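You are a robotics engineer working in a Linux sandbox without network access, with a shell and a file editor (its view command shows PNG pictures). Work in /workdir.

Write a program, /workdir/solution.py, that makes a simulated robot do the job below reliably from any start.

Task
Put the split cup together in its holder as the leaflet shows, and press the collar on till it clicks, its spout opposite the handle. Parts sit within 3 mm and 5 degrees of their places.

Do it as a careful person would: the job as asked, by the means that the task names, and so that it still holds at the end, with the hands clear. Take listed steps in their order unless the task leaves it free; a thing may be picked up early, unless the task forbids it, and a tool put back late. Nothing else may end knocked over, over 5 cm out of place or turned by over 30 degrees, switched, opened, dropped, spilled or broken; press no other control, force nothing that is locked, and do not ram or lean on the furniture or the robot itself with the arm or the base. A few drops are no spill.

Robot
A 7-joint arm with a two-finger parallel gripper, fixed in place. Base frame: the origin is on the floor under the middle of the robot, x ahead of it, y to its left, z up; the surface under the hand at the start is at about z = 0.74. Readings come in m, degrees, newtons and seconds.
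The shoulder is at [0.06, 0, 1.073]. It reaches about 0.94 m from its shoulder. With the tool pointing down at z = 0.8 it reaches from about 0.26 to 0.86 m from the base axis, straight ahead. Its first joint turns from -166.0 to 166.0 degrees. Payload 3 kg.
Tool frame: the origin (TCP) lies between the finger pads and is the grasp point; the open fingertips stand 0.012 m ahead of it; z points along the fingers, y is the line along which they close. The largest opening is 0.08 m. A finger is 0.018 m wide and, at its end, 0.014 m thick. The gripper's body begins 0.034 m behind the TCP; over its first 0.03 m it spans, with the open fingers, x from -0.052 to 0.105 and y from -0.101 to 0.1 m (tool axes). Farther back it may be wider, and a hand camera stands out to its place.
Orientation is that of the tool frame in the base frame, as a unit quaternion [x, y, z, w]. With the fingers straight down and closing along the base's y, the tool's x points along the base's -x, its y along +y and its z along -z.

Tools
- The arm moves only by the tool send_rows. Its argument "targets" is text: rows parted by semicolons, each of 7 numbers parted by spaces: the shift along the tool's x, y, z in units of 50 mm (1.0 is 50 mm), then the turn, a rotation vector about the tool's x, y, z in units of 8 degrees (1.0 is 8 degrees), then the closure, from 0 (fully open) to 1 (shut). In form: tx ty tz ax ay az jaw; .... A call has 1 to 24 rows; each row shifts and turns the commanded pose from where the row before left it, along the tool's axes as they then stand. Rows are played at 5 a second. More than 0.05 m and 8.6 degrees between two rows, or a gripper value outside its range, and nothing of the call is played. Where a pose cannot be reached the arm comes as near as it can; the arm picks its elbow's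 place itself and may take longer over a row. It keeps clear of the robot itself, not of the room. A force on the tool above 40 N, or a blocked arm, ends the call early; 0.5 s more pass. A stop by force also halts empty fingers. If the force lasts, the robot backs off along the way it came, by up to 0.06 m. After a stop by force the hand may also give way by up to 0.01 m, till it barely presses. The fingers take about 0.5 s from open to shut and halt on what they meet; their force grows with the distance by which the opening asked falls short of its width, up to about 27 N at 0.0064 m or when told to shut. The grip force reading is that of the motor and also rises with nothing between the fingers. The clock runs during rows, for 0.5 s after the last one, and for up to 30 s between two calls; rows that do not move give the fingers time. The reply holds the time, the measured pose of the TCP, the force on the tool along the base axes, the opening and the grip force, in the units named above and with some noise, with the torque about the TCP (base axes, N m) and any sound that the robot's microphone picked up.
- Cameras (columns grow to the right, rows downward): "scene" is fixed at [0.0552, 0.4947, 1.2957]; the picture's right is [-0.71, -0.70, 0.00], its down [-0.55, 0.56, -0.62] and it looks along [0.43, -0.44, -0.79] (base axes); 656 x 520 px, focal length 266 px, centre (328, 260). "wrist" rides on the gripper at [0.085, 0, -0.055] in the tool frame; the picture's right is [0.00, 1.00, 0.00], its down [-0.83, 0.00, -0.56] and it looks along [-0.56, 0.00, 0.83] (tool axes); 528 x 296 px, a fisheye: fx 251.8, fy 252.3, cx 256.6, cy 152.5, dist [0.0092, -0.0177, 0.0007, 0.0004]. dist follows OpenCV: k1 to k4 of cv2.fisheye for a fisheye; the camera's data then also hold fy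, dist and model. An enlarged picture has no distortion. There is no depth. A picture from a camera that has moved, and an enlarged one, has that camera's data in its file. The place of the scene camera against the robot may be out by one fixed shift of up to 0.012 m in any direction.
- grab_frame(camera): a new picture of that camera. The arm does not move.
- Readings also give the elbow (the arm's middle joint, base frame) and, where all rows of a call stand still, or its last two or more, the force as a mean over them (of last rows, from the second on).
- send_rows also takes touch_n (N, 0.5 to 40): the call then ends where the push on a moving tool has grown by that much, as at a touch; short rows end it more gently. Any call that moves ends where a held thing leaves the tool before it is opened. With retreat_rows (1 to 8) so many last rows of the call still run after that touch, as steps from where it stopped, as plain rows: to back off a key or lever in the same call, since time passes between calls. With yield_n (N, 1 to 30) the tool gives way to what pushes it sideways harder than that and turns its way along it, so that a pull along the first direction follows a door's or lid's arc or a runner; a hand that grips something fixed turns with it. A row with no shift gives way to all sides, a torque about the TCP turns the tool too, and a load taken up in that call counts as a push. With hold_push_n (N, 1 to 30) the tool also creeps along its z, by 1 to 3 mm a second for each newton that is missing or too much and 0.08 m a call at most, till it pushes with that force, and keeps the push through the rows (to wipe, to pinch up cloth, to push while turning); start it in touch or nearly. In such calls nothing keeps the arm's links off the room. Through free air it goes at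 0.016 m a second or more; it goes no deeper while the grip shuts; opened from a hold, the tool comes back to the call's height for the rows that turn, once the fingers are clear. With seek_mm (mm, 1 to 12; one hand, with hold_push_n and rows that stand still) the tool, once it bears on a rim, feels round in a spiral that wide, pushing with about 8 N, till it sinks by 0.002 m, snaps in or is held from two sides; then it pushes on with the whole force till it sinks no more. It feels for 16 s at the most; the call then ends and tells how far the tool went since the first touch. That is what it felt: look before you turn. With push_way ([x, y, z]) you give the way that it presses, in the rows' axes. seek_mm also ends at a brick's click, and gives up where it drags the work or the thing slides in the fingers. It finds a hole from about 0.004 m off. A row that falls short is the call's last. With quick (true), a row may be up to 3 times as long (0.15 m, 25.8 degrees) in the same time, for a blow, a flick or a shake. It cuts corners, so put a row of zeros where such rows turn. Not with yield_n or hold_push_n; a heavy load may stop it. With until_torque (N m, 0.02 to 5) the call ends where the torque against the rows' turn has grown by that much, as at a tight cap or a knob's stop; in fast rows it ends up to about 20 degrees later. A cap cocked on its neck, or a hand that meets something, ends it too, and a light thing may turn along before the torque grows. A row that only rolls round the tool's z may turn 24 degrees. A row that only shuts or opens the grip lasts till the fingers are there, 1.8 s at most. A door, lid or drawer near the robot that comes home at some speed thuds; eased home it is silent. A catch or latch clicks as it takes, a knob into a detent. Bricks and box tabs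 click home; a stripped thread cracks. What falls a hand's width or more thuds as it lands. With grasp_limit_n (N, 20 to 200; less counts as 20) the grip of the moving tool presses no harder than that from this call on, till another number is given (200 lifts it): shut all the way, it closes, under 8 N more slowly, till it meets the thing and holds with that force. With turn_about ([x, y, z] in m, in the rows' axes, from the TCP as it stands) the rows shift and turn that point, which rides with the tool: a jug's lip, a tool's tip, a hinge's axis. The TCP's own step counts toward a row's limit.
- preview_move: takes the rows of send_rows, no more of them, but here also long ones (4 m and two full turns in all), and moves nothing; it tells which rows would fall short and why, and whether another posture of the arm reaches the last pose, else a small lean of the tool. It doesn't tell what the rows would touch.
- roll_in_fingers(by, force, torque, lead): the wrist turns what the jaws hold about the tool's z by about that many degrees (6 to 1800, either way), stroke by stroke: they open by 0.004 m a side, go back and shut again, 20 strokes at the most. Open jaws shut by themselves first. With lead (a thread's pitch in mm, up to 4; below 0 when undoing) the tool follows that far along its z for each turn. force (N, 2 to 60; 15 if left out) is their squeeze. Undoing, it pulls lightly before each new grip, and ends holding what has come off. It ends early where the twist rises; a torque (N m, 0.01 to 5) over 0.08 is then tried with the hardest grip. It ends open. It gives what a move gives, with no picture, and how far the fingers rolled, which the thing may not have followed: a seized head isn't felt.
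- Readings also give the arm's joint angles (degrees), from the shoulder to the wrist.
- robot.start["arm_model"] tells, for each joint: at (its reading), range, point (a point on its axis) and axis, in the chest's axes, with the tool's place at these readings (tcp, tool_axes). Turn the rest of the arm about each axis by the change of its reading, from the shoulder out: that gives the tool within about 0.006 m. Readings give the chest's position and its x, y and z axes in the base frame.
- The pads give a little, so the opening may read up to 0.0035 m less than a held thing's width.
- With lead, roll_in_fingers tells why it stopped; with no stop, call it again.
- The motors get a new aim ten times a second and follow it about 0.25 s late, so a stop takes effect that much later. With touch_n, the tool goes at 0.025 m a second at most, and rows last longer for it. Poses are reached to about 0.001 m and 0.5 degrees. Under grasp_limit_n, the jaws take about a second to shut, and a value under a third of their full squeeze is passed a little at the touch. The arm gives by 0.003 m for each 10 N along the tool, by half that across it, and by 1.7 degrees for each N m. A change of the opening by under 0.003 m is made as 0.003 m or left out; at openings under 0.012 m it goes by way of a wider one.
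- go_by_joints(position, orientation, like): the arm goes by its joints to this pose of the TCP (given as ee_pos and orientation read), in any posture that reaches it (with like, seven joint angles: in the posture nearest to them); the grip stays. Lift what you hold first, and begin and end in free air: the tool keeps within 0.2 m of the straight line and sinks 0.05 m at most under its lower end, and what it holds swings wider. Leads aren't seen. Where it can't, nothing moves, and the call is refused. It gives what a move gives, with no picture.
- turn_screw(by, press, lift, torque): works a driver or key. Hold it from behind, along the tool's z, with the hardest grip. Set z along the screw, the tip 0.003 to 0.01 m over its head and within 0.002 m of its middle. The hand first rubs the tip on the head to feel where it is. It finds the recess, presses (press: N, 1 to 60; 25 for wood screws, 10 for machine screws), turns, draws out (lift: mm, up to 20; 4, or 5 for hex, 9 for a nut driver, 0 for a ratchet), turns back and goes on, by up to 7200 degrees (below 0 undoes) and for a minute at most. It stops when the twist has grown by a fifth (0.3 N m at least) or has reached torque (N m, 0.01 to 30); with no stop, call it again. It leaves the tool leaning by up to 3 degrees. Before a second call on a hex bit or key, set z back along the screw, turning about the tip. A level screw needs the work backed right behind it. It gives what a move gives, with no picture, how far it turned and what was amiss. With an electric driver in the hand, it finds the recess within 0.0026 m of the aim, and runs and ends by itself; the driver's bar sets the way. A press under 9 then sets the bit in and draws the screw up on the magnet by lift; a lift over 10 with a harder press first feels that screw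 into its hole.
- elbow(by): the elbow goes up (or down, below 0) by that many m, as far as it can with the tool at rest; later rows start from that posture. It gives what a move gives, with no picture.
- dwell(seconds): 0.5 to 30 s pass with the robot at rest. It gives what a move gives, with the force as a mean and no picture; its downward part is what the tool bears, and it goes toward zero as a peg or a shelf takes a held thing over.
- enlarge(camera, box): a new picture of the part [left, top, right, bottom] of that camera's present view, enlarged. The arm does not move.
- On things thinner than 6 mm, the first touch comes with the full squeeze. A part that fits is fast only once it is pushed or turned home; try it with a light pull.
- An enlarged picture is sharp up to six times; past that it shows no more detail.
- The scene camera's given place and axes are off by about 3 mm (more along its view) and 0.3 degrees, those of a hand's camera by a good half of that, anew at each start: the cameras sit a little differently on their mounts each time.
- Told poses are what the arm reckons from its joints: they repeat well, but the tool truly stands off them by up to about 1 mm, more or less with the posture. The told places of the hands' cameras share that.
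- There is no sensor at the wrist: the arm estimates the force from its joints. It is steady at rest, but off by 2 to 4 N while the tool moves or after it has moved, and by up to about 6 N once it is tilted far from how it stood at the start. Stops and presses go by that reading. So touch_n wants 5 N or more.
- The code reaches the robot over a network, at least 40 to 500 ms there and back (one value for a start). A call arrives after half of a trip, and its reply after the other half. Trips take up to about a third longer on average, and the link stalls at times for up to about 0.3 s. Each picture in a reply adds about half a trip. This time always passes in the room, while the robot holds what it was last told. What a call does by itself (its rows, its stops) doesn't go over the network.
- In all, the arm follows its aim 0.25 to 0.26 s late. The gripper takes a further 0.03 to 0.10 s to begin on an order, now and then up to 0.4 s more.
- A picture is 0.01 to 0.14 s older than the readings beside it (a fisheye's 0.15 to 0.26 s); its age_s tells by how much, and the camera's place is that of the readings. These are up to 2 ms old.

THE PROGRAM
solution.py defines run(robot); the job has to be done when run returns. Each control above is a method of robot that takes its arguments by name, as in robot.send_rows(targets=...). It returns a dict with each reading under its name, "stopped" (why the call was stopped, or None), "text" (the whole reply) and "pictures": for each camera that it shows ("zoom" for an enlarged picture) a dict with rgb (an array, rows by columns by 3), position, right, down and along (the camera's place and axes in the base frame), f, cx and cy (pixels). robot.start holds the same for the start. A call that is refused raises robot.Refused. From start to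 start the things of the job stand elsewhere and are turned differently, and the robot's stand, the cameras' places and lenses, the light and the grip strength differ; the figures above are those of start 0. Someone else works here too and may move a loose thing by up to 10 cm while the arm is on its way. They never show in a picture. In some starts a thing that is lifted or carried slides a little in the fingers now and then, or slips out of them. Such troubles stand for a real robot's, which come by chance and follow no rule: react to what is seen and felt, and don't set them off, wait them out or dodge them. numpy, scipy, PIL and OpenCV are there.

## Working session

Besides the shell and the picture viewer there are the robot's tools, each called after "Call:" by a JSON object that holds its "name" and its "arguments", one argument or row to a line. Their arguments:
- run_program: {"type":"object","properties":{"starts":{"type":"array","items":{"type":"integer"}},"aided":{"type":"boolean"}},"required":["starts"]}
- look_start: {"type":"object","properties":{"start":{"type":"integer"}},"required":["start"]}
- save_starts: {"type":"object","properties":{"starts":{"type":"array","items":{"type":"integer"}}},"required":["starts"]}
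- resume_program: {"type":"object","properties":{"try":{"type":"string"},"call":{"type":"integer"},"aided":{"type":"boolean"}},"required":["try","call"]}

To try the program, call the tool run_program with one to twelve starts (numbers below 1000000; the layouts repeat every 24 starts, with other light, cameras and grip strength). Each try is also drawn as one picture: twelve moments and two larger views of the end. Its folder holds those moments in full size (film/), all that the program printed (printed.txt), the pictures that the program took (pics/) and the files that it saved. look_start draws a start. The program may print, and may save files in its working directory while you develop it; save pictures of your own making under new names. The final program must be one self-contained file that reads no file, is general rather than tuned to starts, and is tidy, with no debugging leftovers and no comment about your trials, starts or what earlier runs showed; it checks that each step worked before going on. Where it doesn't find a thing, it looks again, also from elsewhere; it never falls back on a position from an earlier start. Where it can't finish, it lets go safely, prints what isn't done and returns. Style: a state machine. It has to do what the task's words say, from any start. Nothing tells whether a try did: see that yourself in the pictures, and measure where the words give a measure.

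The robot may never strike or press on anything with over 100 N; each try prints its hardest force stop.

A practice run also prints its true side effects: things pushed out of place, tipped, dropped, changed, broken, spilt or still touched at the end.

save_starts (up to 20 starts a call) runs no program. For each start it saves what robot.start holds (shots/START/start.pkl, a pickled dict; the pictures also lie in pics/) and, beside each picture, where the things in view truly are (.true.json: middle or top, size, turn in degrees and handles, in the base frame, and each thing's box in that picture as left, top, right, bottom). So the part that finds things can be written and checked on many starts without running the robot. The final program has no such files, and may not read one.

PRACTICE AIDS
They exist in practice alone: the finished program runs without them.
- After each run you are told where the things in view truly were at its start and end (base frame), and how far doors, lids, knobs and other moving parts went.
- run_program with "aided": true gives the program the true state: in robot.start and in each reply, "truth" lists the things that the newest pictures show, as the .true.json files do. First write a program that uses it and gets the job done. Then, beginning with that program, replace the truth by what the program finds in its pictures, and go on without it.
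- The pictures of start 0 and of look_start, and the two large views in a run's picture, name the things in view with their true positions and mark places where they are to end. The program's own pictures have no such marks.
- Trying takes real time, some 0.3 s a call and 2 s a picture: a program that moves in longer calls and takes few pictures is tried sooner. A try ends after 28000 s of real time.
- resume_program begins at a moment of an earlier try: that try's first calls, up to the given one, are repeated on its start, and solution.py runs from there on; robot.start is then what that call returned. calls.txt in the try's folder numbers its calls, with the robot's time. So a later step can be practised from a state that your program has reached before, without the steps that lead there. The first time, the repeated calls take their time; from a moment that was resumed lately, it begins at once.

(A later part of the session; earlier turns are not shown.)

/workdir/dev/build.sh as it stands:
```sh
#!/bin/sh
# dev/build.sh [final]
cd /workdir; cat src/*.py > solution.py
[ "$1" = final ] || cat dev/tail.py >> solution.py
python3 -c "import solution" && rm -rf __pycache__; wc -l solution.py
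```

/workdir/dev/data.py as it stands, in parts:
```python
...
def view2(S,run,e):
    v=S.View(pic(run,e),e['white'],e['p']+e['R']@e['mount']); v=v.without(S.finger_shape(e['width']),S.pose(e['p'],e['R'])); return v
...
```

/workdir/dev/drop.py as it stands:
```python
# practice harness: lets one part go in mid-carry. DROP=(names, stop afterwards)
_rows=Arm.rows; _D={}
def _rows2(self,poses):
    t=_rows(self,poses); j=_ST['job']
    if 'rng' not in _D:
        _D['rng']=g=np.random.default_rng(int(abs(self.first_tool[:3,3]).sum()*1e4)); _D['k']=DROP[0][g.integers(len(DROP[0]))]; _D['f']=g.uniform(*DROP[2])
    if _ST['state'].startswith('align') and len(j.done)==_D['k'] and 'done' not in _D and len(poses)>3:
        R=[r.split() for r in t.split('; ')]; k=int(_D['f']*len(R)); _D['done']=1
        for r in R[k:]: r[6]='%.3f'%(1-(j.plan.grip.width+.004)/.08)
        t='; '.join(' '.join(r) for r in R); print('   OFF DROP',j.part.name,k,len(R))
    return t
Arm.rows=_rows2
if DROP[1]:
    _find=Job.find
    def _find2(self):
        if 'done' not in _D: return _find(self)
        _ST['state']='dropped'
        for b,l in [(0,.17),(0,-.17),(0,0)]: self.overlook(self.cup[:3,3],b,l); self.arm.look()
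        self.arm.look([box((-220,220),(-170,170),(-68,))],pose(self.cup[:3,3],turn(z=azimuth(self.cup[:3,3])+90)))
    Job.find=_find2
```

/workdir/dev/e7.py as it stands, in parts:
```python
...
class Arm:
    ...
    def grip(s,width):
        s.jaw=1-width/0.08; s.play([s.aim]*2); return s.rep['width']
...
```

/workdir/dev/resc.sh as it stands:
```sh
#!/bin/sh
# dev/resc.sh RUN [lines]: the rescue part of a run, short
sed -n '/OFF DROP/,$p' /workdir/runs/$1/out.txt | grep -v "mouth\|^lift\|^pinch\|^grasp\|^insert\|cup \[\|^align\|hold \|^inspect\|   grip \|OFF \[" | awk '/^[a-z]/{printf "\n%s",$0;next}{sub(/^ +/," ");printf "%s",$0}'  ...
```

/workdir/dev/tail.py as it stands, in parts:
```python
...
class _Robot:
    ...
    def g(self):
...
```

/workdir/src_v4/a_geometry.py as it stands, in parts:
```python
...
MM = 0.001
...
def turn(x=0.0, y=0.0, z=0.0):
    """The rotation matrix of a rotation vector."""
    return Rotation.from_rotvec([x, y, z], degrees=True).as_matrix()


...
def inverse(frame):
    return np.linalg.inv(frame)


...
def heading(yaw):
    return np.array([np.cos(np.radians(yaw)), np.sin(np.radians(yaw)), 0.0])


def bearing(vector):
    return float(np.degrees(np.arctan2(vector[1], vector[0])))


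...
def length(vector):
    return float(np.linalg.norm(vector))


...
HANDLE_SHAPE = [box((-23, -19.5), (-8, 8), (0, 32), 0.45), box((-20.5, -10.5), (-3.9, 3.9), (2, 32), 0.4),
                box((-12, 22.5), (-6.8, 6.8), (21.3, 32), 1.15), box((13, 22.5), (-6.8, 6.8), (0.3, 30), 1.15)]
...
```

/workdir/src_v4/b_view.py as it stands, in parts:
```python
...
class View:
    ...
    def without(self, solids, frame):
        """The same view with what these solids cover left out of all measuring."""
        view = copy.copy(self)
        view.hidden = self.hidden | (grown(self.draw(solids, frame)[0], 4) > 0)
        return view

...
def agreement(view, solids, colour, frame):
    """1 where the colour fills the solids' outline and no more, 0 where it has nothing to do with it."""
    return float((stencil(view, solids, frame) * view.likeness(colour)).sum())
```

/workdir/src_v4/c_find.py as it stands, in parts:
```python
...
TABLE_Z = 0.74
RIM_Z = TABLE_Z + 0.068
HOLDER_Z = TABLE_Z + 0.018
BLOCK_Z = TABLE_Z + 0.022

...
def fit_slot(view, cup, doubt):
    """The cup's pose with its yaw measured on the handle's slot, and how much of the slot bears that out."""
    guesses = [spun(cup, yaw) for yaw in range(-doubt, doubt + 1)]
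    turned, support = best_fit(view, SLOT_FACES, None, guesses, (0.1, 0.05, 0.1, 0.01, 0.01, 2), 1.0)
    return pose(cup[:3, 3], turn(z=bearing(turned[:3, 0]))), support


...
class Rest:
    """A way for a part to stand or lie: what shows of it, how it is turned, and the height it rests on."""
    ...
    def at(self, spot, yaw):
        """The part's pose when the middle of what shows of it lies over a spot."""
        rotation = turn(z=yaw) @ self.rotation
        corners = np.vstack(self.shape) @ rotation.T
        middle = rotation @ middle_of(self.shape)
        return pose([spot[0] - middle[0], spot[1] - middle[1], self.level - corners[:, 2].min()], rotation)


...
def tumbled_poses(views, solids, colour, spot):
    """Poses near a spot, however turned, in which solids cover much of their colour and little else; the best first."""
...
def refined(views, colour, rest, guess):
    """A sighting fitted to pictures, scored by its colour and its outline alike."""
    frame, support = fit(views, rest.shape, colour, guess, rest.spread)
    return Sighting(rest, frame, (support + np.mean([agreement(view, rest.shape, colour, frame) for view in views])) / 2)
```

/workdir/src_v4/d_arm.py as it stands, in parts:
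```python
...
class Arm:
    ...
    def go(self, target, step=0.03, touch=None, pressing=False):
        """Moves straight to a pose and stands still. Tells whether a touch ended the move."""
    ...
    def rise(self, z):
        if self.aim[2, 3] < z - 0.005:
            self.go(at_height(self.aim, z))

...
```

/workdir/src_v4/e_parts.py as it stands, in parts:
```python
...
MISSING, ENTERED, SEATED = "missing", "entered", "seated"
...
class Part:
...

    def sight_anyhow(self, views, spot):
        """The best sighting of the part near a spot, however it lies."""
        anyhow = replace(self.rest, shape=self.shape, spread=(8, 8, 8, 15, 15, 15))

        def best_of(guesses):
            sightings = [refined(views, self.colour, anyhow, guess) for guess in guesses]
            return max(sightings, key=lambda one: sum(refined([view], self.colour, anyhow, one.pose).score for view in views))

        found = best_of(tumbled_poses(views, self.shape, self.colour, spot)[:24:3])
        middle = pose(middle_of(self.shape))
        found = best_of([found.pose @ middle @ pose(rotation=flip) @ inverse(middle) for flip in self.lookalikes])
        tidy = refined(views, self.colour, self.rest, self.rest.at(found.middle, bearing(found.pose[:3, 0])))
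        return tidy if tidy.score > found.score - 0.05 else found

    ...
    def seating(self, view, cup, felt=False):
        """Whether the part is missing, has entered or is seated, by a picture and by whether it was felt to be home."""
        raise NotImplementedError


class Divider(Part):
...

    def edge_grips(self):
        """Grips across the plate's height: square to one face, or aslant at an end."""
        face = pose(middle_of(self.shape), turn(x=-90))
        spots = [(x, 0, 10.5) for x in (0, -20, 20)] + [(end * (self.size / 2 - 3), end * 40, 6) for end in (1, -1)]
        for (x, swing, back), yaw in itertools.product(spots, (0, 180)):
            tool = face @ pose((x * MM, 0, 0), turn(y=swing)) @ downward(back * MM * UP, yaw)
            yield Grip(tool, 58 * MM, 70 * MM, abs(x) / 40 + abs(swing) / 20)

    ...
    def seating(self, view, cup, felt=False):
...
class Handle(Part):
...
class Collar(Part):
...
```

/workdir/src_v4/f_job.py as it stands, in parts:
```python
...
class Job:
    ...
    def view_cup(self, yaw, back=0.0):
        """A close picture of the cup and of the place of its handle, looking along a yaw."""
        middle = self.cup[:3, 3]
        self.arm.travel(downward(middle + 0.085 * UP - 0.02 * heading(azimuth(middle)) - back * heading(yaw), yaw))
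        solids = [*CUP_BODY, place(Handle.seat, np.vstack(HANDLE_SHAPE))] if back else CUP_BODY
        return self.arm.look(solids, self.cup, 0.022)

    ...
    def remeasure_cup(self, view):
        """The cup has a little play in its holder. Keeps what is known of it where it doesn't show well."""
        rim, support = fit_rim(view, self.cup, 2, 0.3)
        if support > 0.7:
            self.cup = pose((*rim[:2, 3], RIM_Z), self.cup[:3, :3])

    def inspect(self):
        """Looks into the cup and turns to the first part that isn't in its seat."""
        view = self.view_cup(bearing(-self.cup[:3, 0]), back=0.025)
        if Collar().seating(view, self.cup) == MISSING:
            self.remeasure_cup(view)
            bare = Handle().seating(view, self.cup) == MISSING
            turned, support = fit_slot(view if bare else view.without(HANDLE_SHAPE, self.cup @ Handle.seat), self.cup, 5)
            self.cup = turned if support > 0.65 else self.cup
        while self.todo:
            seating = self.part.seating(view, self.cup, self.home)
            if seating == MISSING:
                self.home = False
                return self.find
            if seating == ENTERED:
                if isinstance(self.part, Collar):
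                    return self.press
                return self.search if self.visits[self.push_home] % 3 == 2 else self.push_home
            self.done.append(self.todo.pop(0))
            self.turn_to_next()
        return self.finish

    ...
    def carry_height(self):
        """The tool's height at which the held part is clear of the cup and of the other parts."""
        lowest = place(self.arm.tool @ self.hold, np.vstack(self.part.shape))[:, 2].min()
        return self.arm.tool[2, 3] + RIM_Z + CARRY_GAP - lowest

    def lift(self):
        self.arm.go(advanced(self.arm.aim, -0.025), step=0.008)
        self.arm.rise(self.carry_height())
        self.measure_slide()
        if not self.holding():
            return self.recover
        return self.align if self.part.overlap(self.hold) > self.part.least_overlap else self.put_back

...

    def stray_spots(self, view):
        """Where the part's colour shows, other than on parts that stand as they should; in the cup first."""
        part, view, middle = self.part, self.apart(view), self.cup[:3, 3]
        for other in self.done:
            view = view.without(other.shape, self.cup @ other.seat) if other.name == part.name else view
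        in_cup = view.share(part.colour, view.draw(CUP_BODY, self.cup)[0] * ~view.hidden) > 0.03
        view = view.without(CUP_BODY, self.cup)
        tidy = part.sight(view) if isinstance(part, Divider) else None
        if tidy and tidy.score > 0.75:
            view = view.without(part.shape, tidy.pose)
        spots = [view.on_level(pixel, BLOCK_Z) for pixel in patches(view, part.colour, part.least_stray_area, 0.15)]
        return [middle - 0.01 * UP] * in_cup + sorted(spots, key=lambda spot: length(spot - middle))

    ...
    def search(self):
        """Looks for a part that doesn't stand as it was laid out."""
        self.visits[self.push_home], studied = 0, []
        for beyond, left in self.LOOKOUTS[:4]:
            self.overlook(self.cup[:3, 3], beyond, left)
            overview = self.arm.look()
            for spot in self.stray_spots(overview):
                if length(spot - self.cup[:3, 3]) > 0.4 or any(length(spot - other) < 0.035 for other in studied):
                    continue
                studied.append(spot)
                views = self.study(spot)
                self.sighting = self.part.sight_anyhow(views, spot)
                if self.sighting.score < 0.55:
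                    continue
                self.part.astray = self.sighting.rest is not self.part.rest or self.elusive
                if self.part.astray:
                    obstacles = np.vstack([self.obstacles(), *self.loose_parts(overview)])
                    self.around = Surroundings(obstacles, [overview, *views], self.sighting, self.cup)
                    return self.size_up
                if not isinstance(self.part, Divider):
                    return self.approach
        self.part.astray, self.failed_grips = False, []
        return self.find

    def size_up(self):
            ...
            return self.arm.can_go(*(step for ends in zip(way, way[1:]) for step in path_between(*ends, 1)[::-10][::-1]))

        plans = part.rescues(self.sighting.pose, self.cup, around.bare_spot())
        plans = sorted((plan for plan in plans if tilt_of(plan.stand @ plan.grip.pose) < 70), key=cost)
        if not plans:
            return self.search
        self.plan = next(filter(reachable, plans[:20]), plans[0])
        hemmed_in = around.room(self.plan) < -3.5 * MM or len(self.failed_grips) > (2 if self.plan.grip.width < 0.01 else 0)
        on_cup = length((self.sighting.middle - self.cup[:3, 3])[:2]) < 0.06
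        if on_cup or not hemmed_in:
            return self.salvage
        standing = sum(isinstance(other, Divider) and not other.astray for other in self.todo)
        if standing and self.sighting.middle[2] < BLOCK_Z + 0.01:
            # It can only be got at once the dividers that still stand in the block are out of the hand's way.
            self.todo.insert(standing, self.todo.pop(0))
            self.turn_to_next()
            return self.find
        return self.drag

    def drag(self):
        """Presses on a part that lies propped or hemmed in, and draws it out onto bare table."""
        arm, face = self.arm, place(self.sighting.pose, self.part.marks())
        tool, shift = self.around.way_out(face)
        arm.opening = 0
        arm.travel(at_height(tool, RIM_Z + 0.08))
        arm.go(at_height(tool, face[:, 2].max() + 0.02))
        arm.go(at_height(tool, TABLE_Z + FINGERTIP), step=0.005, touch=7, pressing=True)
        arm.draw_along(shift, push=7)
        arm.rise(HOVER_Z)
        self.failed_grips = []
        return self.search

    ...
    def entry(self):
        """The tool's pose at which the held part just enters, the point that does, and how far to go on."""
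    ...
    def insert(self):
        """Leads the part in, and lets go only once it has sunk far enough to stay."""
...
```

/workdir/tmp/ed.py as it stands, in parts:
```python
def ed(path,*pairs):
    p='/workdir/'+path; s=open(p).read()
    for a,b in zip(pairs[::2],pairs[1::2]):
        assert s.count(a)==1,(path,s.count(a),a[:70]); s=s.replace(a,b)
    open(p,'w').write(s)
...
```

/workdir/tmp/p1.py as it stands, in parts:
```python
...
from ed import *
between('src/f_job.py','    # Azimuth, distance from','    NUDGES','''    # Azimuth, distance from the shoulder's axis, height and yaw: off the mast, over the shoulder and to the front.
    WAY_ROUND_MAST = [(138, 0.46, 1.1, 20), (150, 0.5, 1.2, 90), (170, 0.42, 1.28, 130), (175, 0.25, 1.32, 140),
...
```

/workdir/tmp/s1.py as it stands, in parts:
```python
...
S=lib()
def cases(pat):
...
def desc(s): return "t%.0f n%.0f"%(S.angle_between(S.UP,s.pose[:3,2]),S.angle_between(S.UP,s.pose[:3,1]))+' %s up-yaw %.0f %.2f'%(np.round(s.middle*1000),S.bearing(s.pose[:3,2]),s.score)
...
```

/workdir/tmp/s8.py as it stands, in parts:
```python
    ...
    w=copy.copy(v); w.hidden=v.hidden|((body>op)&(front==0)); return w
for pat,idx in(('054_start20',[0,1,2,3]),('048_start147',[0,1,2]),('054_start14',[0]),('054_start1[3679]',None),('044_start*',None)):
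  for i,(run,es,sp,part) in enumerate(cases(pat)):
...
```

```bash
cd /workdir; cat > tmp/s9.py <<'EOF'
import sys; sys.path.insert(0,'tmp')
from s1 import *
def seeded(part,V,cup):
    anyhow=S.replace(part.rest,shape=part.shape,spread=(8,8,8,15,15,15))
    out=[]
    G=[]
    for slope in (0,20,40,60,80):
      r=S.Rest(part.shape,S.turn(y=-slope)@S.turn(x=90),S.TABLE_Z+.009)
      for off in (0,6,14):
        for yaw in range(0,360,10):
            G.append((slope,off,yaw,r.at(cup[:3,3]+off*1e-3*S.heading(yaw),yaw)))
    t=time.time()
    sc=[np.mean([S.agreement(v,part.shape,part.colour,g[3]) for v in V]) for g in G]
    t=time.time()-t
    o=np.argsort(sc)[::-1][:4]
    res=[S.refined(V,part.colour,anyhow,G[k][3]) for k in o]
    k=int(np.argmax([r.score for r in res]))
    return res[k],G[o[k]][:3],t
for pat,idx in(('054_start20',[0,1,2,3]),('048_start147',[0,1,2]),('054_start14',[0]),('054_start1[3679]',None)):
  for i,(run,es,sp,part) in enumerate(cases(pat)):
    if idx and i not in idx or sp[2]<.8 or (idx is None and i>14): continue
    V=[view2(S,run,e) for e in es]; cup=es[0]['cup']; sp=cup[:3,3]-.01*S.UP
    t=time.time(); a=part.sight_anyhow(V,sp); t=time.time()-t; b,g,t2=seeded(part,V,cup)
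    print(run[5:],i,part.name,desc(a),'%.1f'%t,'|',desc(b),g,'%.1f'%t2,flush=True)
EOF
timeout 550 python3 tmp/s9.py
```

```text
054_start20 0 long divider t84 n83 [185. 686. 802.] up-yaw -56 0.42 3.4 | t90 n86 [177. 686. 799.] up-yaw -50 0.55 (80, 14, 30) 2.3
054_start20 1 long divider t84 n49 [151. 673. 782.] up-yaw -49 0.51 3.0 | t90 n41 [151. 680. 783.] up-yaw 132 0.63 (40, 14, 230) 2.4
054_start20 2 long divider t84 n49 [150. 673. 781.] up-yaw -50 0.52 3.1 | t89 n42 [151. 680. 783.] up-yaw 132 0.62 (40, 14, 230) 2.5
054_start20 3 long divider t84 n132 [151. 674. 782.] up-yaw -50 0.52 3.1 | t90 n41 [151. 680. 783.] up-yaw 132 0.63 (40, 14, 220) 2.4
048_start147 0 long divider t90 n39 [556. 413. 782.] up-yaw -60 0.67 2.5 | t90 n39 [556. 412. 782.] up-yaw 119 0.62 (40, 6, 200) 1.7
048_start147 1 long divider t85 n46 [554. 407. 780.] up-yaw -65 0.50 2.4 | t90 n39 [557. 413. 782.] up-yaw 119 0.62 (40, 6, 210) 2.1
048_start147 2 long divider t90 n141 [557. 413. 782.] up-yaw -61 0.66 2.8 | t90 n39 [557. 413. 782.] up-yaw 119 0.61 (40, 6, 210) 2.0
054_start14 0 medium divider t90 n78 [525. 369. 795.] up-yaw 136 0.60 2.8 | t90 n78 [525. 369. 795.] up-yaw -44 0.64 (80, 0, 40) 2.1
```

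```bash
cd /workdir; cat > tmp/e70.py <<'EOF'
from ed import *
ed('src/e_parts.py',
'''    def sight_anyhow(self, views, spot):
        """The best sighting of the part near a spot, however it lies."""
''','''    def fallen_into(self, cup):
        """Poses in which the part tends to come to rest in the cup."""
        return []

    def sight_anyhow(self, views, spot, likely=()):
        """The best sighting of the part near a spot, however it lies; some poses may be more likely than others."""
''',
'''        found = best_of(tumbled_poses(views, self.shape, self.colour, spot)[:24:3])
''','''        likely = sorted(likely, key=lambda one: sum(agreement(view, self.shape, self.colour, one) for view in views))
        found = best_of(tumbled_poses(views, self.shape, self.colour, spot)[:24:3] + likely[-3:])
''',
'''    def edge_grips(self):
''','''    def fallen_into(self, cup):
        rests = [Rest(self.shape, turn(y=-slope) @ turn(x=90), CUP_FLOOR_Z) for slope in (40, 80)]
        return [rest.at(cup[:3, 3] + aside * MM * heading(yaw), yaw)
                for rest, aside, yaw in itertools.product(rests, (0, 6, 14), range(0, 360, 10))]

    def edge_grips(self):
''')
ed('src/c_find.py','''HOLDER_Z = TABLE_Z + 0.018
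''','''CUP_FLOOR_Z = TABLE_Z + 0.009
HOLDER_Z = TABLE_Z + 0.018
''')
ed('src/f_job.py',
'''                self.sighting = self.part.sight_anyhow(views, spot)
''','''                likely = self.part.fallen_into(self.cup) if self.at_cup(spot) else []
                self.sighting = self.part.sight_anyhow(views, spot, likely)
''',
'''    def stray_spots(self, view):
''','''    def at_cup(self, point):
        return length((point - self.cup[:3, 3])[:2]) < 0.06

    def stray_spots(self, view):
''',
'''        on_cup = length((self.sighting.middle - self.cup[:3, 3])[:2]) < 0.06
        if on_cup or not hemmed_in:
''','''        if self.at_cup(self.sighting.middle) or not hemmed_in:
''',
'''        arm.opening = 0
        arm.go(self.plan.tool, step=0.003, pressing=True)
''','''        self.hold, arm.opening = inverse(self.plan.grip.pose), 0
        with suppress(Mishap):
            arm.go(self.plan.tool, step=0.003, pressing=True)
''',
'''    def inspect(self):
        """Looks into the cup and turns to the first part that isn't in its seat."""
        view = self.view_cup(bearing(-self.cup[:3, 0]), back=0.025)
        if Collar().seating(view, self.cup) == MISSING:
            self.remeasure_cup(view)
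            bare = Handle().seating(view, self.cup) == MISSING
            turned, support = fit_slot(view if bare else view.without(HANDLE_SHAPE, self.cup @ Handle.seat), self.cup, 5)
            self.cup = turned if support > 0.65 else self.cup
''','''    def view_slot(self):
        """A close picture from the side of the handle's slot, on which the cup's yaw is measured anew as well."""
        view = self.view_cup(bearing(-self.cup[:3, 0]), back=0.025)
        if self.hold is not None:
            view = view.without(self.part.shape, self.arm.tool @ self.hold)
        if Collar().seating(view, self.cup) == MISSING:
            self.remeasure_cup(view)
            bare = Handle().seating(view, self.cup) == MISSING
            slot = view if bare else view.without(HANDLE_SHAPE, self.cup @ Handle.seat)
            turned, support = fit_slot(slot, self.cup, 5)
            self.cup = turned if support > 0.65 else self.cup
        return view

    def inspect(self):
        """Looks into the cup and turns to the first part that isn't in its seat."""
        view = self.view_slot()
''',
'''        arm.rise(self.carry_height())
        above = self.entry()[0]
''','''        arm.rise(self.carry_height())
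        if self.visits[self.insert] % 3 == 2:
            self.view_slot()
        above = self.entry()[0]
''')
EOF
cd tmp && python3 e70.py; cd ..; dev/build.sh; cat dev/resume.sh; grep -n "stand_up\|scoop\|^pinch\|^align" runs/054_start14/out.txt | head -20;  grep -n "^search\|stand_up\|scoop\|^pinch\|^align" runs/054_start20/out.txt | head -20
```

```text
1640 solution.py
#!/bin/sh
# dev/resume.sh RUN CALL: builds a solution that takes up RUN's knowledge of cup and camera
cd /workdir; dev/build.sh
python3 - "$1" "$2" >> solution.py <<'P'
import sys; sys.path.insert(0,'dev')
from logs import load
e=[e for e in load('runs/'+sys.argv[1]) if e['n']<=int(sys.argv[2])][-1]
print(f"""
def _ready(self):
    self.cup=np.array({e['cup'].tolist()}); self.arm.mount=np.array({e['mount'].tolist()}); self.arm.white=np.array({e['white'].tolist()})
    for p in self.todo: p.astray=p.name=={e['tag'].split(' ',1)[1]!r}
    return self.inspect
Job.get_ready=_ready""")
P
13:pinch long divider #21 t33
17:align long divider #26 t37
30:pinch medium divider #45 t71
34:align medium divider #50 t75
46:pinch medium divider #61 t98 Q [-77.3, -48.4, 132.3, 114.4, 54.3, 42.8, 54.8]
50:align medium divider #66 t102 Q [-69.5, -38.9, 121.6, 117.0, 44.4, 49.6, 60.2]
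71:scoop medium divider #130 t231
72:stand_up medium divider #135 t244 Q [-32.2, 44.8, 59.3, 134.2, -3.7, 8.4, -162.8]
74:pinch medium divider #140 t253
78:align medium divider #145 t256
83:align medium divider #152 t266
88:align medium divider #160 t275
94:align medium divider #170 t286
99:align medium divider #178 t295
104:align medium divider #186 t304
109:align medium divider #194 t313
114:align medium divider #202 t322
119:align medium divider #210 t331
124:align medium divider #218 t340
129:align medium divider #226 t349
13:pinch long divider #21 t39
17:align long divider #26 t44
24:search long divider #31 t53
35:search long divider #66 t117
38:search long divider #92 t165 Q [14.4, 23.1, 47.5, 103.9, -19.2, 61.3, 12.3]
41:search long divider #119 t217
44:search long divider #145 t265
47:search long divider #171 t313
55:scoop long divider #193 t362
62:search long divider #202 t380 Q [39.6, 47.0, 49.7, 94.7, -41.1, 58.1, -77.2]
72:search long divider #266 t529
74:search long divider #286 t561
76:search long divider #306 t592
78:search long divider #326 t623
80:search long divider #346 t654
82:search long divider #366 t685
```

```bash
cd /workdir; dev/build.sh && (echo "DROP=([0,0,1,2,3,4],False,(0.15,0.95))"; cat dev/drop.py) >> solution.py; python3 -c "import solution"; rm -rf __pycache__
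```

```text
1640 solution.py
```

Call:
{"name": "run_program", "arguments": {
  "starts": [14,20,0,2,3,7,10,23]
}}

```text
start 14: the program ran to its end; ended at 442 s after 267 calls; force stops 0; side effects: none; picture: runs/055_start14/film.png
truly, at the start (base frame, m): short divider middle [0.413, 0.507, 0.775], turned -35.0 degrees; medium divider middle [0.359, 0.428, 0.775], turned -35.0 degrees; long divider middle [0.432, 0.533, 0.775], turned -35.0 degrees; medium divider middle [0.395, 0.481, 0.775], turned -35.0 degrees; short divider middle [0.377, 0.454, 0.775], turned -35.0 degrees; slide-in handle middle [0.341, 0.303, 0.756], turned -21.0 degrees; spout collar middle [0.614, 0.205, 0.752], turned 178.0 degrees; split cup body middle [0.528, 0.373, 0.777], turned -45.0 degrees; slotted block middle [0.395, 0.481, 0.751], turned -35.0 degrees
truly, at the end (base frame, m): short divider middle [0.501, 0.352, 0.779], turned 137.0 degrees; medium divider middle [0.537, 0.388, 0.779], turned -43.0 degrees; long divider middle [0.525, 0.376, 0.779], turned 137.0 degrees; medium divider middle [0.513, 0.364, 0.779], turned 137.0 degrees; short divider middle [0.548, 0.401, 0.779], turned 137.0 degrees; slide-in handle middle [0.581, 0.324, 0.782], turned -43.0 degrees; spout collar middle [0.522, 0.379, 0.812], turned -43.0 degrees; split cup body middle [0.528, 0.374, 0.777], turned -43.0 degrees; slotted block middle [0.396, 0.481, 0.751], turned -34.0 degrees; split cup leaflet middle [0.703, 0.573, 0.873], turned -50.0 degrees
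Done: the dividers and the handle are in their seats, and the collar has clicked. END t442 calls 267

start 20: the program ran to its end; ended at 554 s after 310 calls; force stops 0; side effects: none; picture: runs/055_start20/film.png
truly, at the start (base frame, m): short divider middle [-0.006, 0.709, 0.775], turned 6.0 degrees; medium divider middle [0.005, 0.613, 0.775], turned 6.0 degrees; long divider middle [-0.01, 0.741, 0.775], turned 6.0 degrees; medium divider middle [-0.003, 0.677, 0.775], turned 6.0 degrees; short divider middle [0.001, 0.645, 0.775], turned 6.0 degrees; slide-in handle middle [0.183, 0.516, 0.756], turned 23.0 degrees; spout collar middle [0.323, 0.69, 0.752], turned 166.0 degrees; split cup body middle [0.159, 0.687, 0.777], turned 0.0 degrees
truly, at the end (base frame, m): short divider middle [0.159, 0.721, 0.779], turned 173.0 degrees; medium divider middle [0.158, 0.704, 0.779], turned 173.0 degrees; long divider middle [0.155, 0.688, 0.779], turned 173.0 degrees; medium divider middle [0.154, 0.671, 0.779], turned 173.0 degrees; short divider middle [0.151, 0.654, 0.779], turned 173.0 degrees; slide-in handle middle [0.232, 0.679, 0.782], turned -7.0 degrees; spout collar middle [0.151, 0.688, 0.812], turned -7.0 degrees; split cup body middle [0.159, 0.687, 0.777], turned -7.0 degrees; slotted block middle [-0.003, 0.678, 0.751], turned 6.0 degrees; split cup leaflet middle [0.172, 0.963, 0.873], turned 14.0 degrees
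Done: the dividers and the handle are in their seats, and the collar has clicked. END t554 calls 310

start 0: the program ran to its end; ended at 582 s after 324 calls; force stops 1, the hardest at 40 N; side effects: none; picture: runs/055_start0/film.png
truly, at the start (base frame, m): short divider middle [0.355, 0.499, 0.775], turned -53.0 degrees; medium divider middle [0.279, 0.44, 0.775], turned -53.0 degrees; long divider middle [0.381, 0.518, 0.775], turned -53.0 degrees; medium divider middle [0.33, 0.479, 0.775], turned -53.0 degrees; short divider middle [0.304, 0.46, 0.775], turned -53.0 degrees; slide-in handle middle [0.503, 0.245, 0.756], turned -30.0 degrees; spout collar middle [0.593, 0.287, 0.752], turned -47.0 degrees; split cup body middle [0.457, 0.373, 0.777], turned -45.0 degrees; slotted block middle [0.33, 0.479, 0.751], turned -53.0 degrees; split cup leaflet middle [0.648, 0.547, 0.873], turned -39.0 degrees; drip tray middle [0.182, 0.67, 0.747], turned -45.0 degrees; pouring strainer middle [0.058, 0.546, 0.757], turned -45.0 degrees
truly, at the end (base frame, m): short divider middle [0.431, 0.352, 0.779], turned -44.0 degrees; medium divider middle [0.466, 0.389, 0.779], turned -44.0 degrees; long divider middle [0.455, 0.377, 0.779], turned -44.0 degrees; medium divider middle [0.443, 0.365, 0.779], turned -44.0 degrees; short divider middle [0.478, 0.4, 0.779], turned -44.0 degrees; slide-in handle middle [0.509, 0.323, 0.782], turned -44.0 degrees; spout collar middle [0.452, 0.379, 0.812], turned -45.0 degrees; split cup body middle [0.457, 0.374, 0.777], turned -44.0 degrees; slotted block middle [0.33, 0.479, 0.751], turned -52.0 degrees; split cup leaflet middle [0.658, 0.55, 0.873], turned -41.0 degrees
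Done: the dividers and the handle are in their seats, and the collar has clicked. END t582 calls 324

start 2: the program ran to its end; ended at 492 s after 299 calls; force stops 0; side effects: none; picture: runs/055_start2/film.png
truly, at the start (base frame, m): short divider middle [0.521, 0.583, 0.775], turned -17.0 degrees; medium divider middle [0.492, 0.491, 0.775], turned -17.0 degrees; long divider middle [0.53, 0.613, 0.775], turned -17.0 degrees; medium divider middle [0.511, 0.552, 0.775], turned -17.0 degrees; short divider middle [0.502, 0.522, 0.775], turned -17.0 degrees; slide-in handle middle [0.617, 0.28, 0.756], turned 173.0 degrees; spout collar middle [0.788, 0.325, 0.752], turned -160.0 degrees; split cup body middle [0.669, 0.444, 0.777], turned -45.0 degrees; slotted block middle [0.511, 0.552, 0.751], turned -17.0 degrees
truly, at the end (base frame, m): short divider middle [0.691, 0.47, 0.779], turned 134.0 degrees; medium divider middle [0.679, 0.458, 0.779], turned 134.0 degrees; long divider middle [0.666, 0.447, 0.779], turned 134.0 degrees; medium divider middle [0.654, 0.435, 0.779], turned 134.0 degrees; short divider middle [0.642, 0.423, 0.779], turned 134.0 degrees; slide-in handle middle [0.72, 0.392, 0.782], turned -46.0 degrees; spout collar middle [0.664, 0.45, 0.812], turned -46.0 degrees; split cup body middle [0.669, 0.444, 0.777], turned -46.0 degrees; split cup leaflet middle [0.852, 0.645, 0.873], turned -62.0 degrees; slotted block middle [0.453, 0.552, 0.751], turned -20.0 degrees
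Done: the dividers and the handle are in their seats, and the collar has clicked. END t492 calls 299

start 3: the program ran to its end; ended at 807 s after 412 calls; force stops 0; side effects: none; picture: runs/055_start3/film.png
truly, at the start (base frame, m): short divider middle [0.44, 0.585, 0.775], turned -22.0 degrees; medium divider middle [0.403, 0.497, 0.775], turned -22.0 degrees; long divider middle [0.452, 0.615, 0.775], turned -22.0 degrees; medium divider middle [0.428, 0.556, 0.775], turned -22.0 degrees; short divider middle [0.415, 0.526, 0.775], turned -22.0 degrees; slide-in handle middle [0.516, 0.192, 0.756], turned -122.0 degrees; spout collar middle [0.707, 0.307, 0.752], turned -117.0 degrees
truly, at the end (base frame, m): short divider middle [0.584, 0.436, 0.779], turned 136.0 degrees; medium divider middle [0.573, 0.423, 0.779], turned 136.0 degrees; long divider middle [0.529, 0.575, 0.741], turned -32.0 degrees; medium divider middle [0.549, 0.399, 0.779], turned 136.0 degrees; short divider middle [0.537, 0.388, 0.779], turned 136.0 degrees; slide-in handle middle [0.516, 0.192, 0.756], turned -122.0 degrees; spout collar middle [0.707, 0.307, 0.752], turned -117.0 degrees; slotted block middle [0.422, 0.556, 0.751], turned -20.0 degrees; split cup body middle [0.564, 0.409, 0.777], turned -44.0 degrees; split cup leaflet middle [0.74, 0.628, 0.873], turned -47.0 degrees; drip tray middle [0.288, 0.705, 0.747], turned -45.0 degrees; pouring strainer middle [0.164, 0.581, 0.757], turned -45.0 degrees; canvas leaflet middle [0.407, 0.959, 0.873], turned -45.0 degrees
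Not done: long divider, handle, collar END t807 calls 412

start 7: the program ran to its end; ended at 477 s after 274 calls; force stops 0; side effects: none; picture: runs/055_start7/film.png
truly, at the start (base frame, m): short divider middle [0.466, 0.462, 0.775], turned -80.0 degrees; medium divider middle [0.372, 0.445, 0.775], turned -80.0 degrees; long divider middle [0.498, 0.468, 0.775], turned -80.0 degrees; medium divider middle [0.435, 0.457, 0.775], turned -80.0 degrees; short divider middle [0.403, 0.451, 0.775], turned -80.0 degrees; slide-in handle middle [0.419, 0.151, 0.756], turned -106.0 degrees; spout collar middle [0.586, 0.122, 0.752], turned 61.0 degrees; split cup body middle [0.528, 0.302, 0.777], turned -45.0 degrees
truly, at the end (base frame, m): short divider middle [0.55, 0.329, 0.779], turned -45.0 degrees; medium divider middle [0.538, 0.317, 0.779], turned -45.0 degrees; long divider middle [0.526, 0.305, 0.779], turned -45.0 degrees; medium divider middle [0.514, 0.293, 0.779], turned -45.0 degrees; short divider middle [0.501, 0.281, 0.779], turned -45.0 degrees; slide-in handle middle [0.58, 0.252, 0.782], turned -45.0 degrees; spout collar middle [0.522, 0.308, 0.812], turned -45.0 degrees; split cup body middle [0.528, 0.303, 0.777], turned -45.0 degrees; slotted block middle [0.436, 0.457, 0.751], turned -80.0 degrees; split cup leaflet middle [0.713, 0.512, 0.873], turned -54.0 degrees
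Done: the dividers and the handle are in their seats, and the collar has clicked. END t477 calls 274

start 10: the program ran to its end; ended at 449 s after 261 calls; force stops 0; side effects: none; picture: runs/055_start10/film.png
truly, at the start (base frame, m): short divider middle [0.092, 0.677, 0.775], turned 3.0 degrees; medium divider middle [0.096, 0.581, 0.775], turned 3.0 degrees; long divider middle [0.09, 0.708, 0.775], turned 3.0 degrees; medium divider middle [0.093, 0.645, 0.775], turned 3.0 degrees; short divider middle [0.095, 0.613, 0.775], turned 3.0 degrees; slide-in handle middle [0.405, 0.606, 0.756], turned -99.0 degrees; spout collar middle [0.437, 0.707, 0.752], turned 180.0 degrees; slotted block middle [0.093, 0.645, 0.751], turned 3.0 degrees; pouring strainer middle [-0.145, 0.577, 0.757], turned 0.0 degrees; split cup body middle [0.259, 0.737, 0.777], turned 0.0 degrees
truly, at the end (base frame, m): short divider middle [0.256, 0.703, 0.779], turned -179.0 degrees; medium divider middle [0.255, 0.754, 0.779], turned -179.0 degrees; long divider middle [0.255, 0.737, 0.779], turned -179.0 degrees; medium divider middle [0.255, 0.72, 0.779], turned -179.0 degrees; short divider middle [0.255, 0.771, 0.779], turned -179.0 degrees; slide-in handle middle [0.332, 0.738, 0.782], turned 1.0 degrees; spout collar middle [0.251, 0.737, 0.812], turned 1.0 degrees; split cup body middle [0.259, 0.737, 0.777], turned 1.0 degrees; split cup leaflet middle [0.226, 0.955, 0.873], turned 12.0 degrees; slotted block middle [0.093, 0.645, 0.751], turned 3.0 degrees
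Done: the dividers and the handle are in their seats, and the collar has clicked. END t449 calls 261

start 23: the program ran to its end; ended at 468 s after 271 calls; force stops 0; side effects: none; picture: runs/055_start23/film.png
truly, at the start (base frame, m): short divider middle [0.019, 0.709, 0.775], turned 29.0 degrees; medium divider middle [0.065, 0.624, 0.775], turned 29.0 degrees; long divider middle [0.004, 0.737, 0.775], turned 29.0 degrees; medium divider middle [0.035, 0.681, 0.775], turned 29.0 degrees; short divider middle [0.05, 0.653, 0.775], turned 29.0 degrees; slide-in handle middle [0.393, 0.503, 0.756], turned -64.0 degrees; spout collar middle [0.376, 0.697, 0.752], turned -161.0 degrees; split cup body middle [0.209, 0.637, 0.777], turned 0.0 degrees; slotted block middle [0.035, 0.681, 0.751], turned 29.0 degrees
truly, at the end (base frame, m): short divider middle [0.205, 0.672, 0.779], turned -180.0 degrees; medium divider middle [0.206, 0.655, 0.779], turned -180.0 degrees; long divider middle [0.205, 0.637, 0.779], turned -180.0 degrees; medium divider middle [0.206, 0.62, 0.779], turned -180.0 degrees; short divider middle [0.147, 0.625, 0.788], turned 109.0 degrees; slide-in handle middle [0.393, 0.503, 0.756], turned -64.0 degrees; spout collar middle [0.376, 0.697, 0.752], turned -161.0 degrees; split cup body middle [0.21, 0.637, 0.777], turned 0.0 degrees; slotted block middle [0.034, 0.682, 0.751], turned 29.0 degrees
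Not done: short divider, handle, collar END t467 calls 271
```

```bash
cd /workdir; python3 dev/sum.py 055; dev/resc.sh 055_start23 45; echo; dev/resc.sh 055_start3 60
```

```text
0 OK t582  lon:sG.faglAR.f?Zf?ZVbf?ZD?ZVR.f?ZVbf?ZD?ZVSCUlAI. | lon/align#26 OFF DROP long divider 2 7 | lon/align#26 sup 0.00 | lon/salvage#142 touch [-0.7, -1.3, -4.4] [-1.0, 0.9, 1.5] | lon/salvage#172 STOP stopped in row 11: the force on the tool passed its limit at 40 N | lon/salvage#187 touch [-0.2, 0.5, -29.7] [-1.7, 1.3, -1.0] | lon/salvage#217 touch [-0.9, -0.6, -5.0] [0.1, 2.1, 1.4]
2 OK t492  lon:sG.faglAR.f?Zf?ZD?ZVSCUlAI. col:faglBf?aglAI.P. | lon/lift#23 slid -11.2 | lon/align#26 OFF DROP long divider 7 23 | lon/align#26 slid -11.2 | lon/align#26 sup 0.01 | sho/lift#104 slid -11.0 | lon/salvage#170 touch [0.6, -0.3, -6.5] [-0.3, 1.5, 0.5] | col/lift#243 slid -5.3
3 FAIL Not done: long divider, handle, collar t807  lon:sG.faglAR.f?ZVbf?Zf?ZVbf?ZD?ZVbf?ZD?ZVbf?ZD?ZVbf?ZD?ZVbf?ZD?ZVbf?ZD?ZVbf?ZD?ZVbf?ZDX | lon/align#26 OFF DROP long divider 4 24 | lon/align#26 sup 0.00 | lon/salvage#40 touch [-11.2, 2.0, -34.2] [1.0, 0.3, 0.5] | lon/salvage#156 touch [-0.9, 0.6, -5.6] [0.9, 0.4, 1.1] | lon/salvage#187 touch [0.5, 0.6, -20.0] [0.4, -0.2, 0.9] | lon/salvage#221 touch [1.2, 0.1, -33.9] [0.6, 0.4, 0.3] | lon/salvage#253 touch [0.4, -1.4, -5.7] [-0.2, -0.1, 0.6] | lon/salvage#287 touch [0.2, -0.2, -8.7] [0.9, -0.8, 0.2]
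7 OK t477  sho:faglAI.faglAR.H.f?ZVbf?ZD?ZVSCUlAI. | med/pinch#71 sup 0.53 | sho/pinch#95 sup 0.52 | sho/align#123 OFF DROP short divider 2 8 | sho/align#123 sup 0.01 | sho/salvage#141 touch [0.0, 0.3, -7.2] [-0.4, -0.1, -0.6] | sho/salvage#175 touch [0.5, -0.1, -6.0] [0.8, -0.7, 1.2]
10 OK t449  lon:sG.faglAR.f?ZVSCUlAI. han:faglAIAI. | lon/align#26 OFF DROP long divider 22 24 | lon/align#26 sup 0.01 | lon/salvage#41 touch [-0.0, 0.2, -4.7] [-0.3, -0.4, 5.0] | han/lift#189 sup 0.44 | han/insert#195 jam [-0.0, 0.2, 0.5]
14 OK t442  med:faglAR.f?ZVS?ZVSCUlAI.faglAI. | med/align#50 OFF DROP medium divider 18 24 | med/align#50 sup 0.05 | med/salvage#88 touch [0.3, -0.2, -5.0] [-2.0, -0.5, 0.7]
20 OK t554  lon:sG.faglAR.f?ZVSCUlAIAIABf?ZVSCUlAI. | lon/align#26 OFF DROP long divider 20 24 | lon/align#26 sup 0.01 | lon/salvage#41 touch [-0.0, -0.4, -7.5] [-0.2, -0.2, 0.4] | lon/insert#72 jam [-0.0, 1.0, -0.8] | lon/insert#80 jam [0.1, -0.2, -5.8] | lon/align#84 sup 0.41 | lon/salvage#104 touch [-0.2, 0.1, -4.3] [0.5, -1.4, 1.4]
23 FAIL Not done: short divider, handle, collar t467  sho:faglAI.faglAR.f?faagbfaafaaf?fagbfaaaaafaaaf?fX | sho/align#121 OFF DROP short divider 13 23 | sho/align#121 sup 0.03 | sho/grasp#153 touch [-1.4, -0.4, -35.7] [-1.4, 4.0, 2.6] | sho/grasp#209 touch [-1.2, -0.3, -44.3] [-1.0, -0.3, 1.8]
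 OFF DROP short 13 23
recover short #123 t200 Q [30.4, 38.8, 50.3, 109.8, -39, 49.8, -79.1]
find short #125 t202 Q [31, 40.6, 49.7, 104.9, -38.4, 52.6, -81.7]
search short #125 t202 Q [31, 40.6, 49.7, 104.9, -38.4, 52.6, -81.7] sight t2 n88 [142, 624, 783] 116 0.37
find short #147 t253 sight t0 n90 [145, 616, 783] 117 0.58
approach short #149 t255 sight t12 n102 [144, 633, 774] -64 0.77
approach short #151 t258 sight t12 n78 [139, 641, 775] 116 0.75 touch [-1.4, -0.4, -35.7] [-1.4, 4, 2.6]
back_off short #155 t265
find short #157 t267 sight t0 n90 [142, 619, 783] 111 0.55
approach short #160 t271 sight t12 n78 [144, 632, 774] 113 0.72
approach short #162 t273 sight t4 n94 [142, 641, 775] 99 0.54
find short #164 t276 sight t0 n90 [142, 617, 783] 110 0.56
approach short #167 t280 sight t12 n78 [144, 632, 774] 114 0.74
approach short #169 t283 sight t3 n93 [135, 659, 775] -81 0.55
search short #184 t306 sight t30 n120 [139, 623, 791] -68 0.51
find short #205 t352 sight t0 n90 [142, 620, 783] 110 0.54
approach short #207 t355 sight t12 n78 [144, 631, 774] 113 0.72 touch [-1.2, -0.3, -44.3] [-1, -0.3, 1.8]
back_off short #211 t362
find short #213 t364 sight t0 n90 [143, 615, 783] 109 0.51
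approach short #216 t368 sight t1 n91 [158, 630, 775] 74 0.68
approach short #218 t370 sight t10 n80 [147, 629, 773] 110 0.63
approach short #220 t373 sight t4 n86 [159, 629, 775] 77 0.68
approach short #222 t377 sight t14 n76 [147, 630, 773] 113 0.63
approach short #224 t380 sight t2 n92 [143, 639, 775] 97 0.52
find short #226 t384 sight t0 n90 [142, 615, 783] 108 0.54
approach short #229 t389 sight t1 n89 [159, 630, 775] -106 0.69
approach short #231 t391 sight t14 n76 [147, 630, 773] 113 0.62
approach short #233 t395 sight t2 n92 [143, 639, 775] 98 0.52
search short #248 t418 sight t30 n120 [139, 623, 791] -71 0.49
find short #269 t465 sight t0 n90 [142, 615, 783] 109 0.53
give_up short #271 t467 Q [23.1, -3.8, 53.7, 129.2, 3.6, 53.1, -2.8]Not done: short divider, handle, collarEND t467 calls 271


 OFF DROP long 4 24
recover long #28 t44
search long #31 t47 sight t86 n162 [510, 603, 757] 145 0.91
size_up long #39 t62 Q [20.4, 58.4, 49.5, 70.6, -43.6, 69.9, -82.5] plan [0, 10, 29] w 0.058 tilt 18 goal [560, 394, 810]
salvage long #40 t62 Q [20.4, 58.4, 49.5, 70.6, -43.6, 69.9, -82.5] touch [-11.2, 2, -34.2] [1, 0.3, 0.5]
back_off long #42 t72 Q [21.5, 70.9, 50.7, 59.4, -32.9, 70.6, -85.2]
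find long #44 t74 Q [21.6, 69.5, 51.3, 57, -31.5, 74.5, -86]
search long #44 t74 Q [21.6, 69.5, 51.3, 57, -31.5, 74.5, -86] sight t85 n18 [510, 603, 757] -35 0.91
size_up long #53 t90 Q [17.1, 62.2, 56.8, 70.4, -50.8, 72.6, -80.1] plan [0, 10, 29] w 0.058 tilt 18 goal [560, 394, 810]
find medium #54 t90 Q [17.1, 62.2, 56.8, 70.4, -50.8, 72.6, -80.1] sight t1 n89 [402, 497, 783] 157 0.94
approach medium #56 t99 Q [-36.6, -13, 74.2, 130.1, 15.3, 54.7, -11.2] sight t0 n90 [404, 497, 777] 158 0.96
find medium #77 t131 Q [-102.3, -36.3, 135.3, 107.3, 33, 50.3, -118.9] sight t0 n90 [426, 557, 783] 156 0.65
approach medium #80 t138 sight t0 n90 [426, 555, 776] -22 0.86
find short #101 t170 sight t1 n91 [438, 584, 783] 157 0.89
approach short #103 t174 sight t0 n90 [438, 586, 776] 158 0.83
find short #124 t206 sight t1 n89 [413, 526, 783] 157 0.88
approach short #126 t210 sight t0 n90 [414, 526, 776] 158 0.87
find long #147 t242 Q [-13.2, 44.4, 57.4, 106.2, -45.5, 55.6, -71.3]
search long #147 t242 Q [-13.2, 44.4, 57.4, 106.2, -45.5, 55.6, -71.3] sight t86 n18 [510, 603, 757] -35 0.94
size_up long #155 t257 Q [15.7, 64.5, 61, 70.5, -55.2, 74.5, -78.6] plan [0, 10, 29] w 0.058 tilt 18 goal [560, 395, 810]
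salvage long #156 t257 Q [15.7, 64.5, 61, 70.5, -55.2, 74.5, -78.6] touch [-0.9, 0.6, -5.6] [0.9, 0.4, 1.1]
back_off long #158 t267 Q [18.9, 78.8, 59.7, 57.1, -44.5, 72.4, -83.3]
find long #161 t270 Q [18.2, 75, 60.8, 56.8, -42.4, 76.1, -83.5]
search long #161 t270 Q [18.2, 75, 60.8, 56.8, -42.4, 76.1, -83.5] sight t86 n18 [511, 603, 756] -35 0.94
size_up long #171 t290 plan [0, 10, 29] w 0.058 tilt 18 goal [560, 395, 810]
drag long #172 t290 touch [-1.1, -0.2, -19.5] [0.7, -1.4, 2.8]
search long #177 t311 sight t86 n4 [539, 581, 741] -33 0.89
size_up long #186 t326 plan [0, 10, 29] w 0.058 tilt 4 goal [560, 395, 810]
salvage long #187 t326 touch [0.5, 0.6, -20] [0.4, -0.2, 0.9]
back_off long #191 t340
search long #194 t343 sight t86 n176 [539, 581, 741] 147 0.89
size_up long #203 t359 Q [17.7, 53.4, 45.4, 76.8, -38.9, 65.7, -83] plan [0, 10, 29] w 0.058 tilt 4 goal [560, 395, 810]
drag long #204 t359 Q [17.7, 53.4, 45.4, 76.8, -38.9, 65.7, -83] touch [-0.3, 0.2, -2] [0.2, -0.4, 2.5]
search long #209 t379 sight t89 n1 [577, 569, 741] -33 0.92
size_up long #220 t397 Q [16.5, 57.7, 47.8, 70.4, -42.1, 69.1, -83.2] plan [-20, 10, 29] w 0.058 tilt 1 goal [560, 395, 810]
salvage long #221 t397 Q [16.5, 57.7, 47.8, 70.4, -42.1, 69.1, -83.2] touch [1.2, 0.1, -33.9] [0.6, 0.4, 0.3]
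back_off long #225 t410
search long #228 t414 sight t89 n179 [577, 570, 739] 147 0.88
size_up long #237 t430 Q [13, 61.4, 54.6, 69.6, -48.6, 72.1, -81.3] plan [0, 10, 29] w 0.058 tilt 1 goal [560, 395, 810]
drag long #238 t430 Q [13, 61.4, 54.6, 69.6, -48.6, 72.1, -81.3]
search long #243 t450 sight t87 n177 [539, 576, 741] 147 0.92
size_up long #252 t465 Q [9.7, 61, 59.7, 76.9, -52.8, 71.4, -77.9] plan [0, 10, 29] w 0.058 tilt 3 goal [560, 395, 810]
salvage long #253 t465 Q [9.7, 61, 59.7, 76.9, -52.8, 71.4, -77.9] touch [0.4, -1.4, -5.7] [-0.2, -0.1, 0.6]
back_off long #258 t482 Q [22.2, 77, 50.3, 61.6, -56.3, 66.2, -75.7]
find long #261 t486 Q [19.9, 67.1, 53.4, 65.6, -51.5, 72.4, -75.9]
search long #261 t486 Q [19.9, 67.1, 53.4, 65.6, -51.5, 72.4, -75.9] sight t86 n4 [521, 545, 742] -30 0.86
size_up long #271 t505 plan [0, 10, 29] w 0.058 tilt 4 goal [560, 395, 810]
drag long #272 t505
search long #277 t524 sight t87 n177 [541, 580, 741] 149 0.91
size_up long #286 t540 plan [0, 10, 29] w 0.058 tilt 3 goal [560, 395, 810]
salvage long #287 t540 touch [0.2, -0.2, -8.7] [0.9, -0.8, 0.2]
back_off long #291 t554
search long #294 t558 sight t90 n1 [541, 580, 741] -30 0.93
size_up long #303 t574 Q [15.8, 55.3, 48.8, 76.1, -42.1, 67.3, -81.8] plan [0, 10, 29] w 0.058 tilt 1 goal [560, 395, 810]
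drag long #304 t574 Q [15.8, 55.3, 48.8, 76.1, -42.1, 67.3, -81.8]
search long #309 t593 sight t89 n179 [580, 568, 741] 150 0.93
size_up long #320 t611 Q [15.2, 59.2, 50.6, 70.2, -45.1, 70.1, -82] plan [0, 10, 29] w 0.058 tilt 1 goal [560, 395, 810]
salvage long #321 t611 Q [15.2, 59.2, 50.6, 70.2, -45.1, 70.1, -82] touch [0.5, 0, -27.5] [0.8, 0.4, -0.7]
back_off long #325 t624
find long #328 t627 Q [22.4, 66.4, 45.6, 60.1, -43.5, 69.6, -86.5]
```

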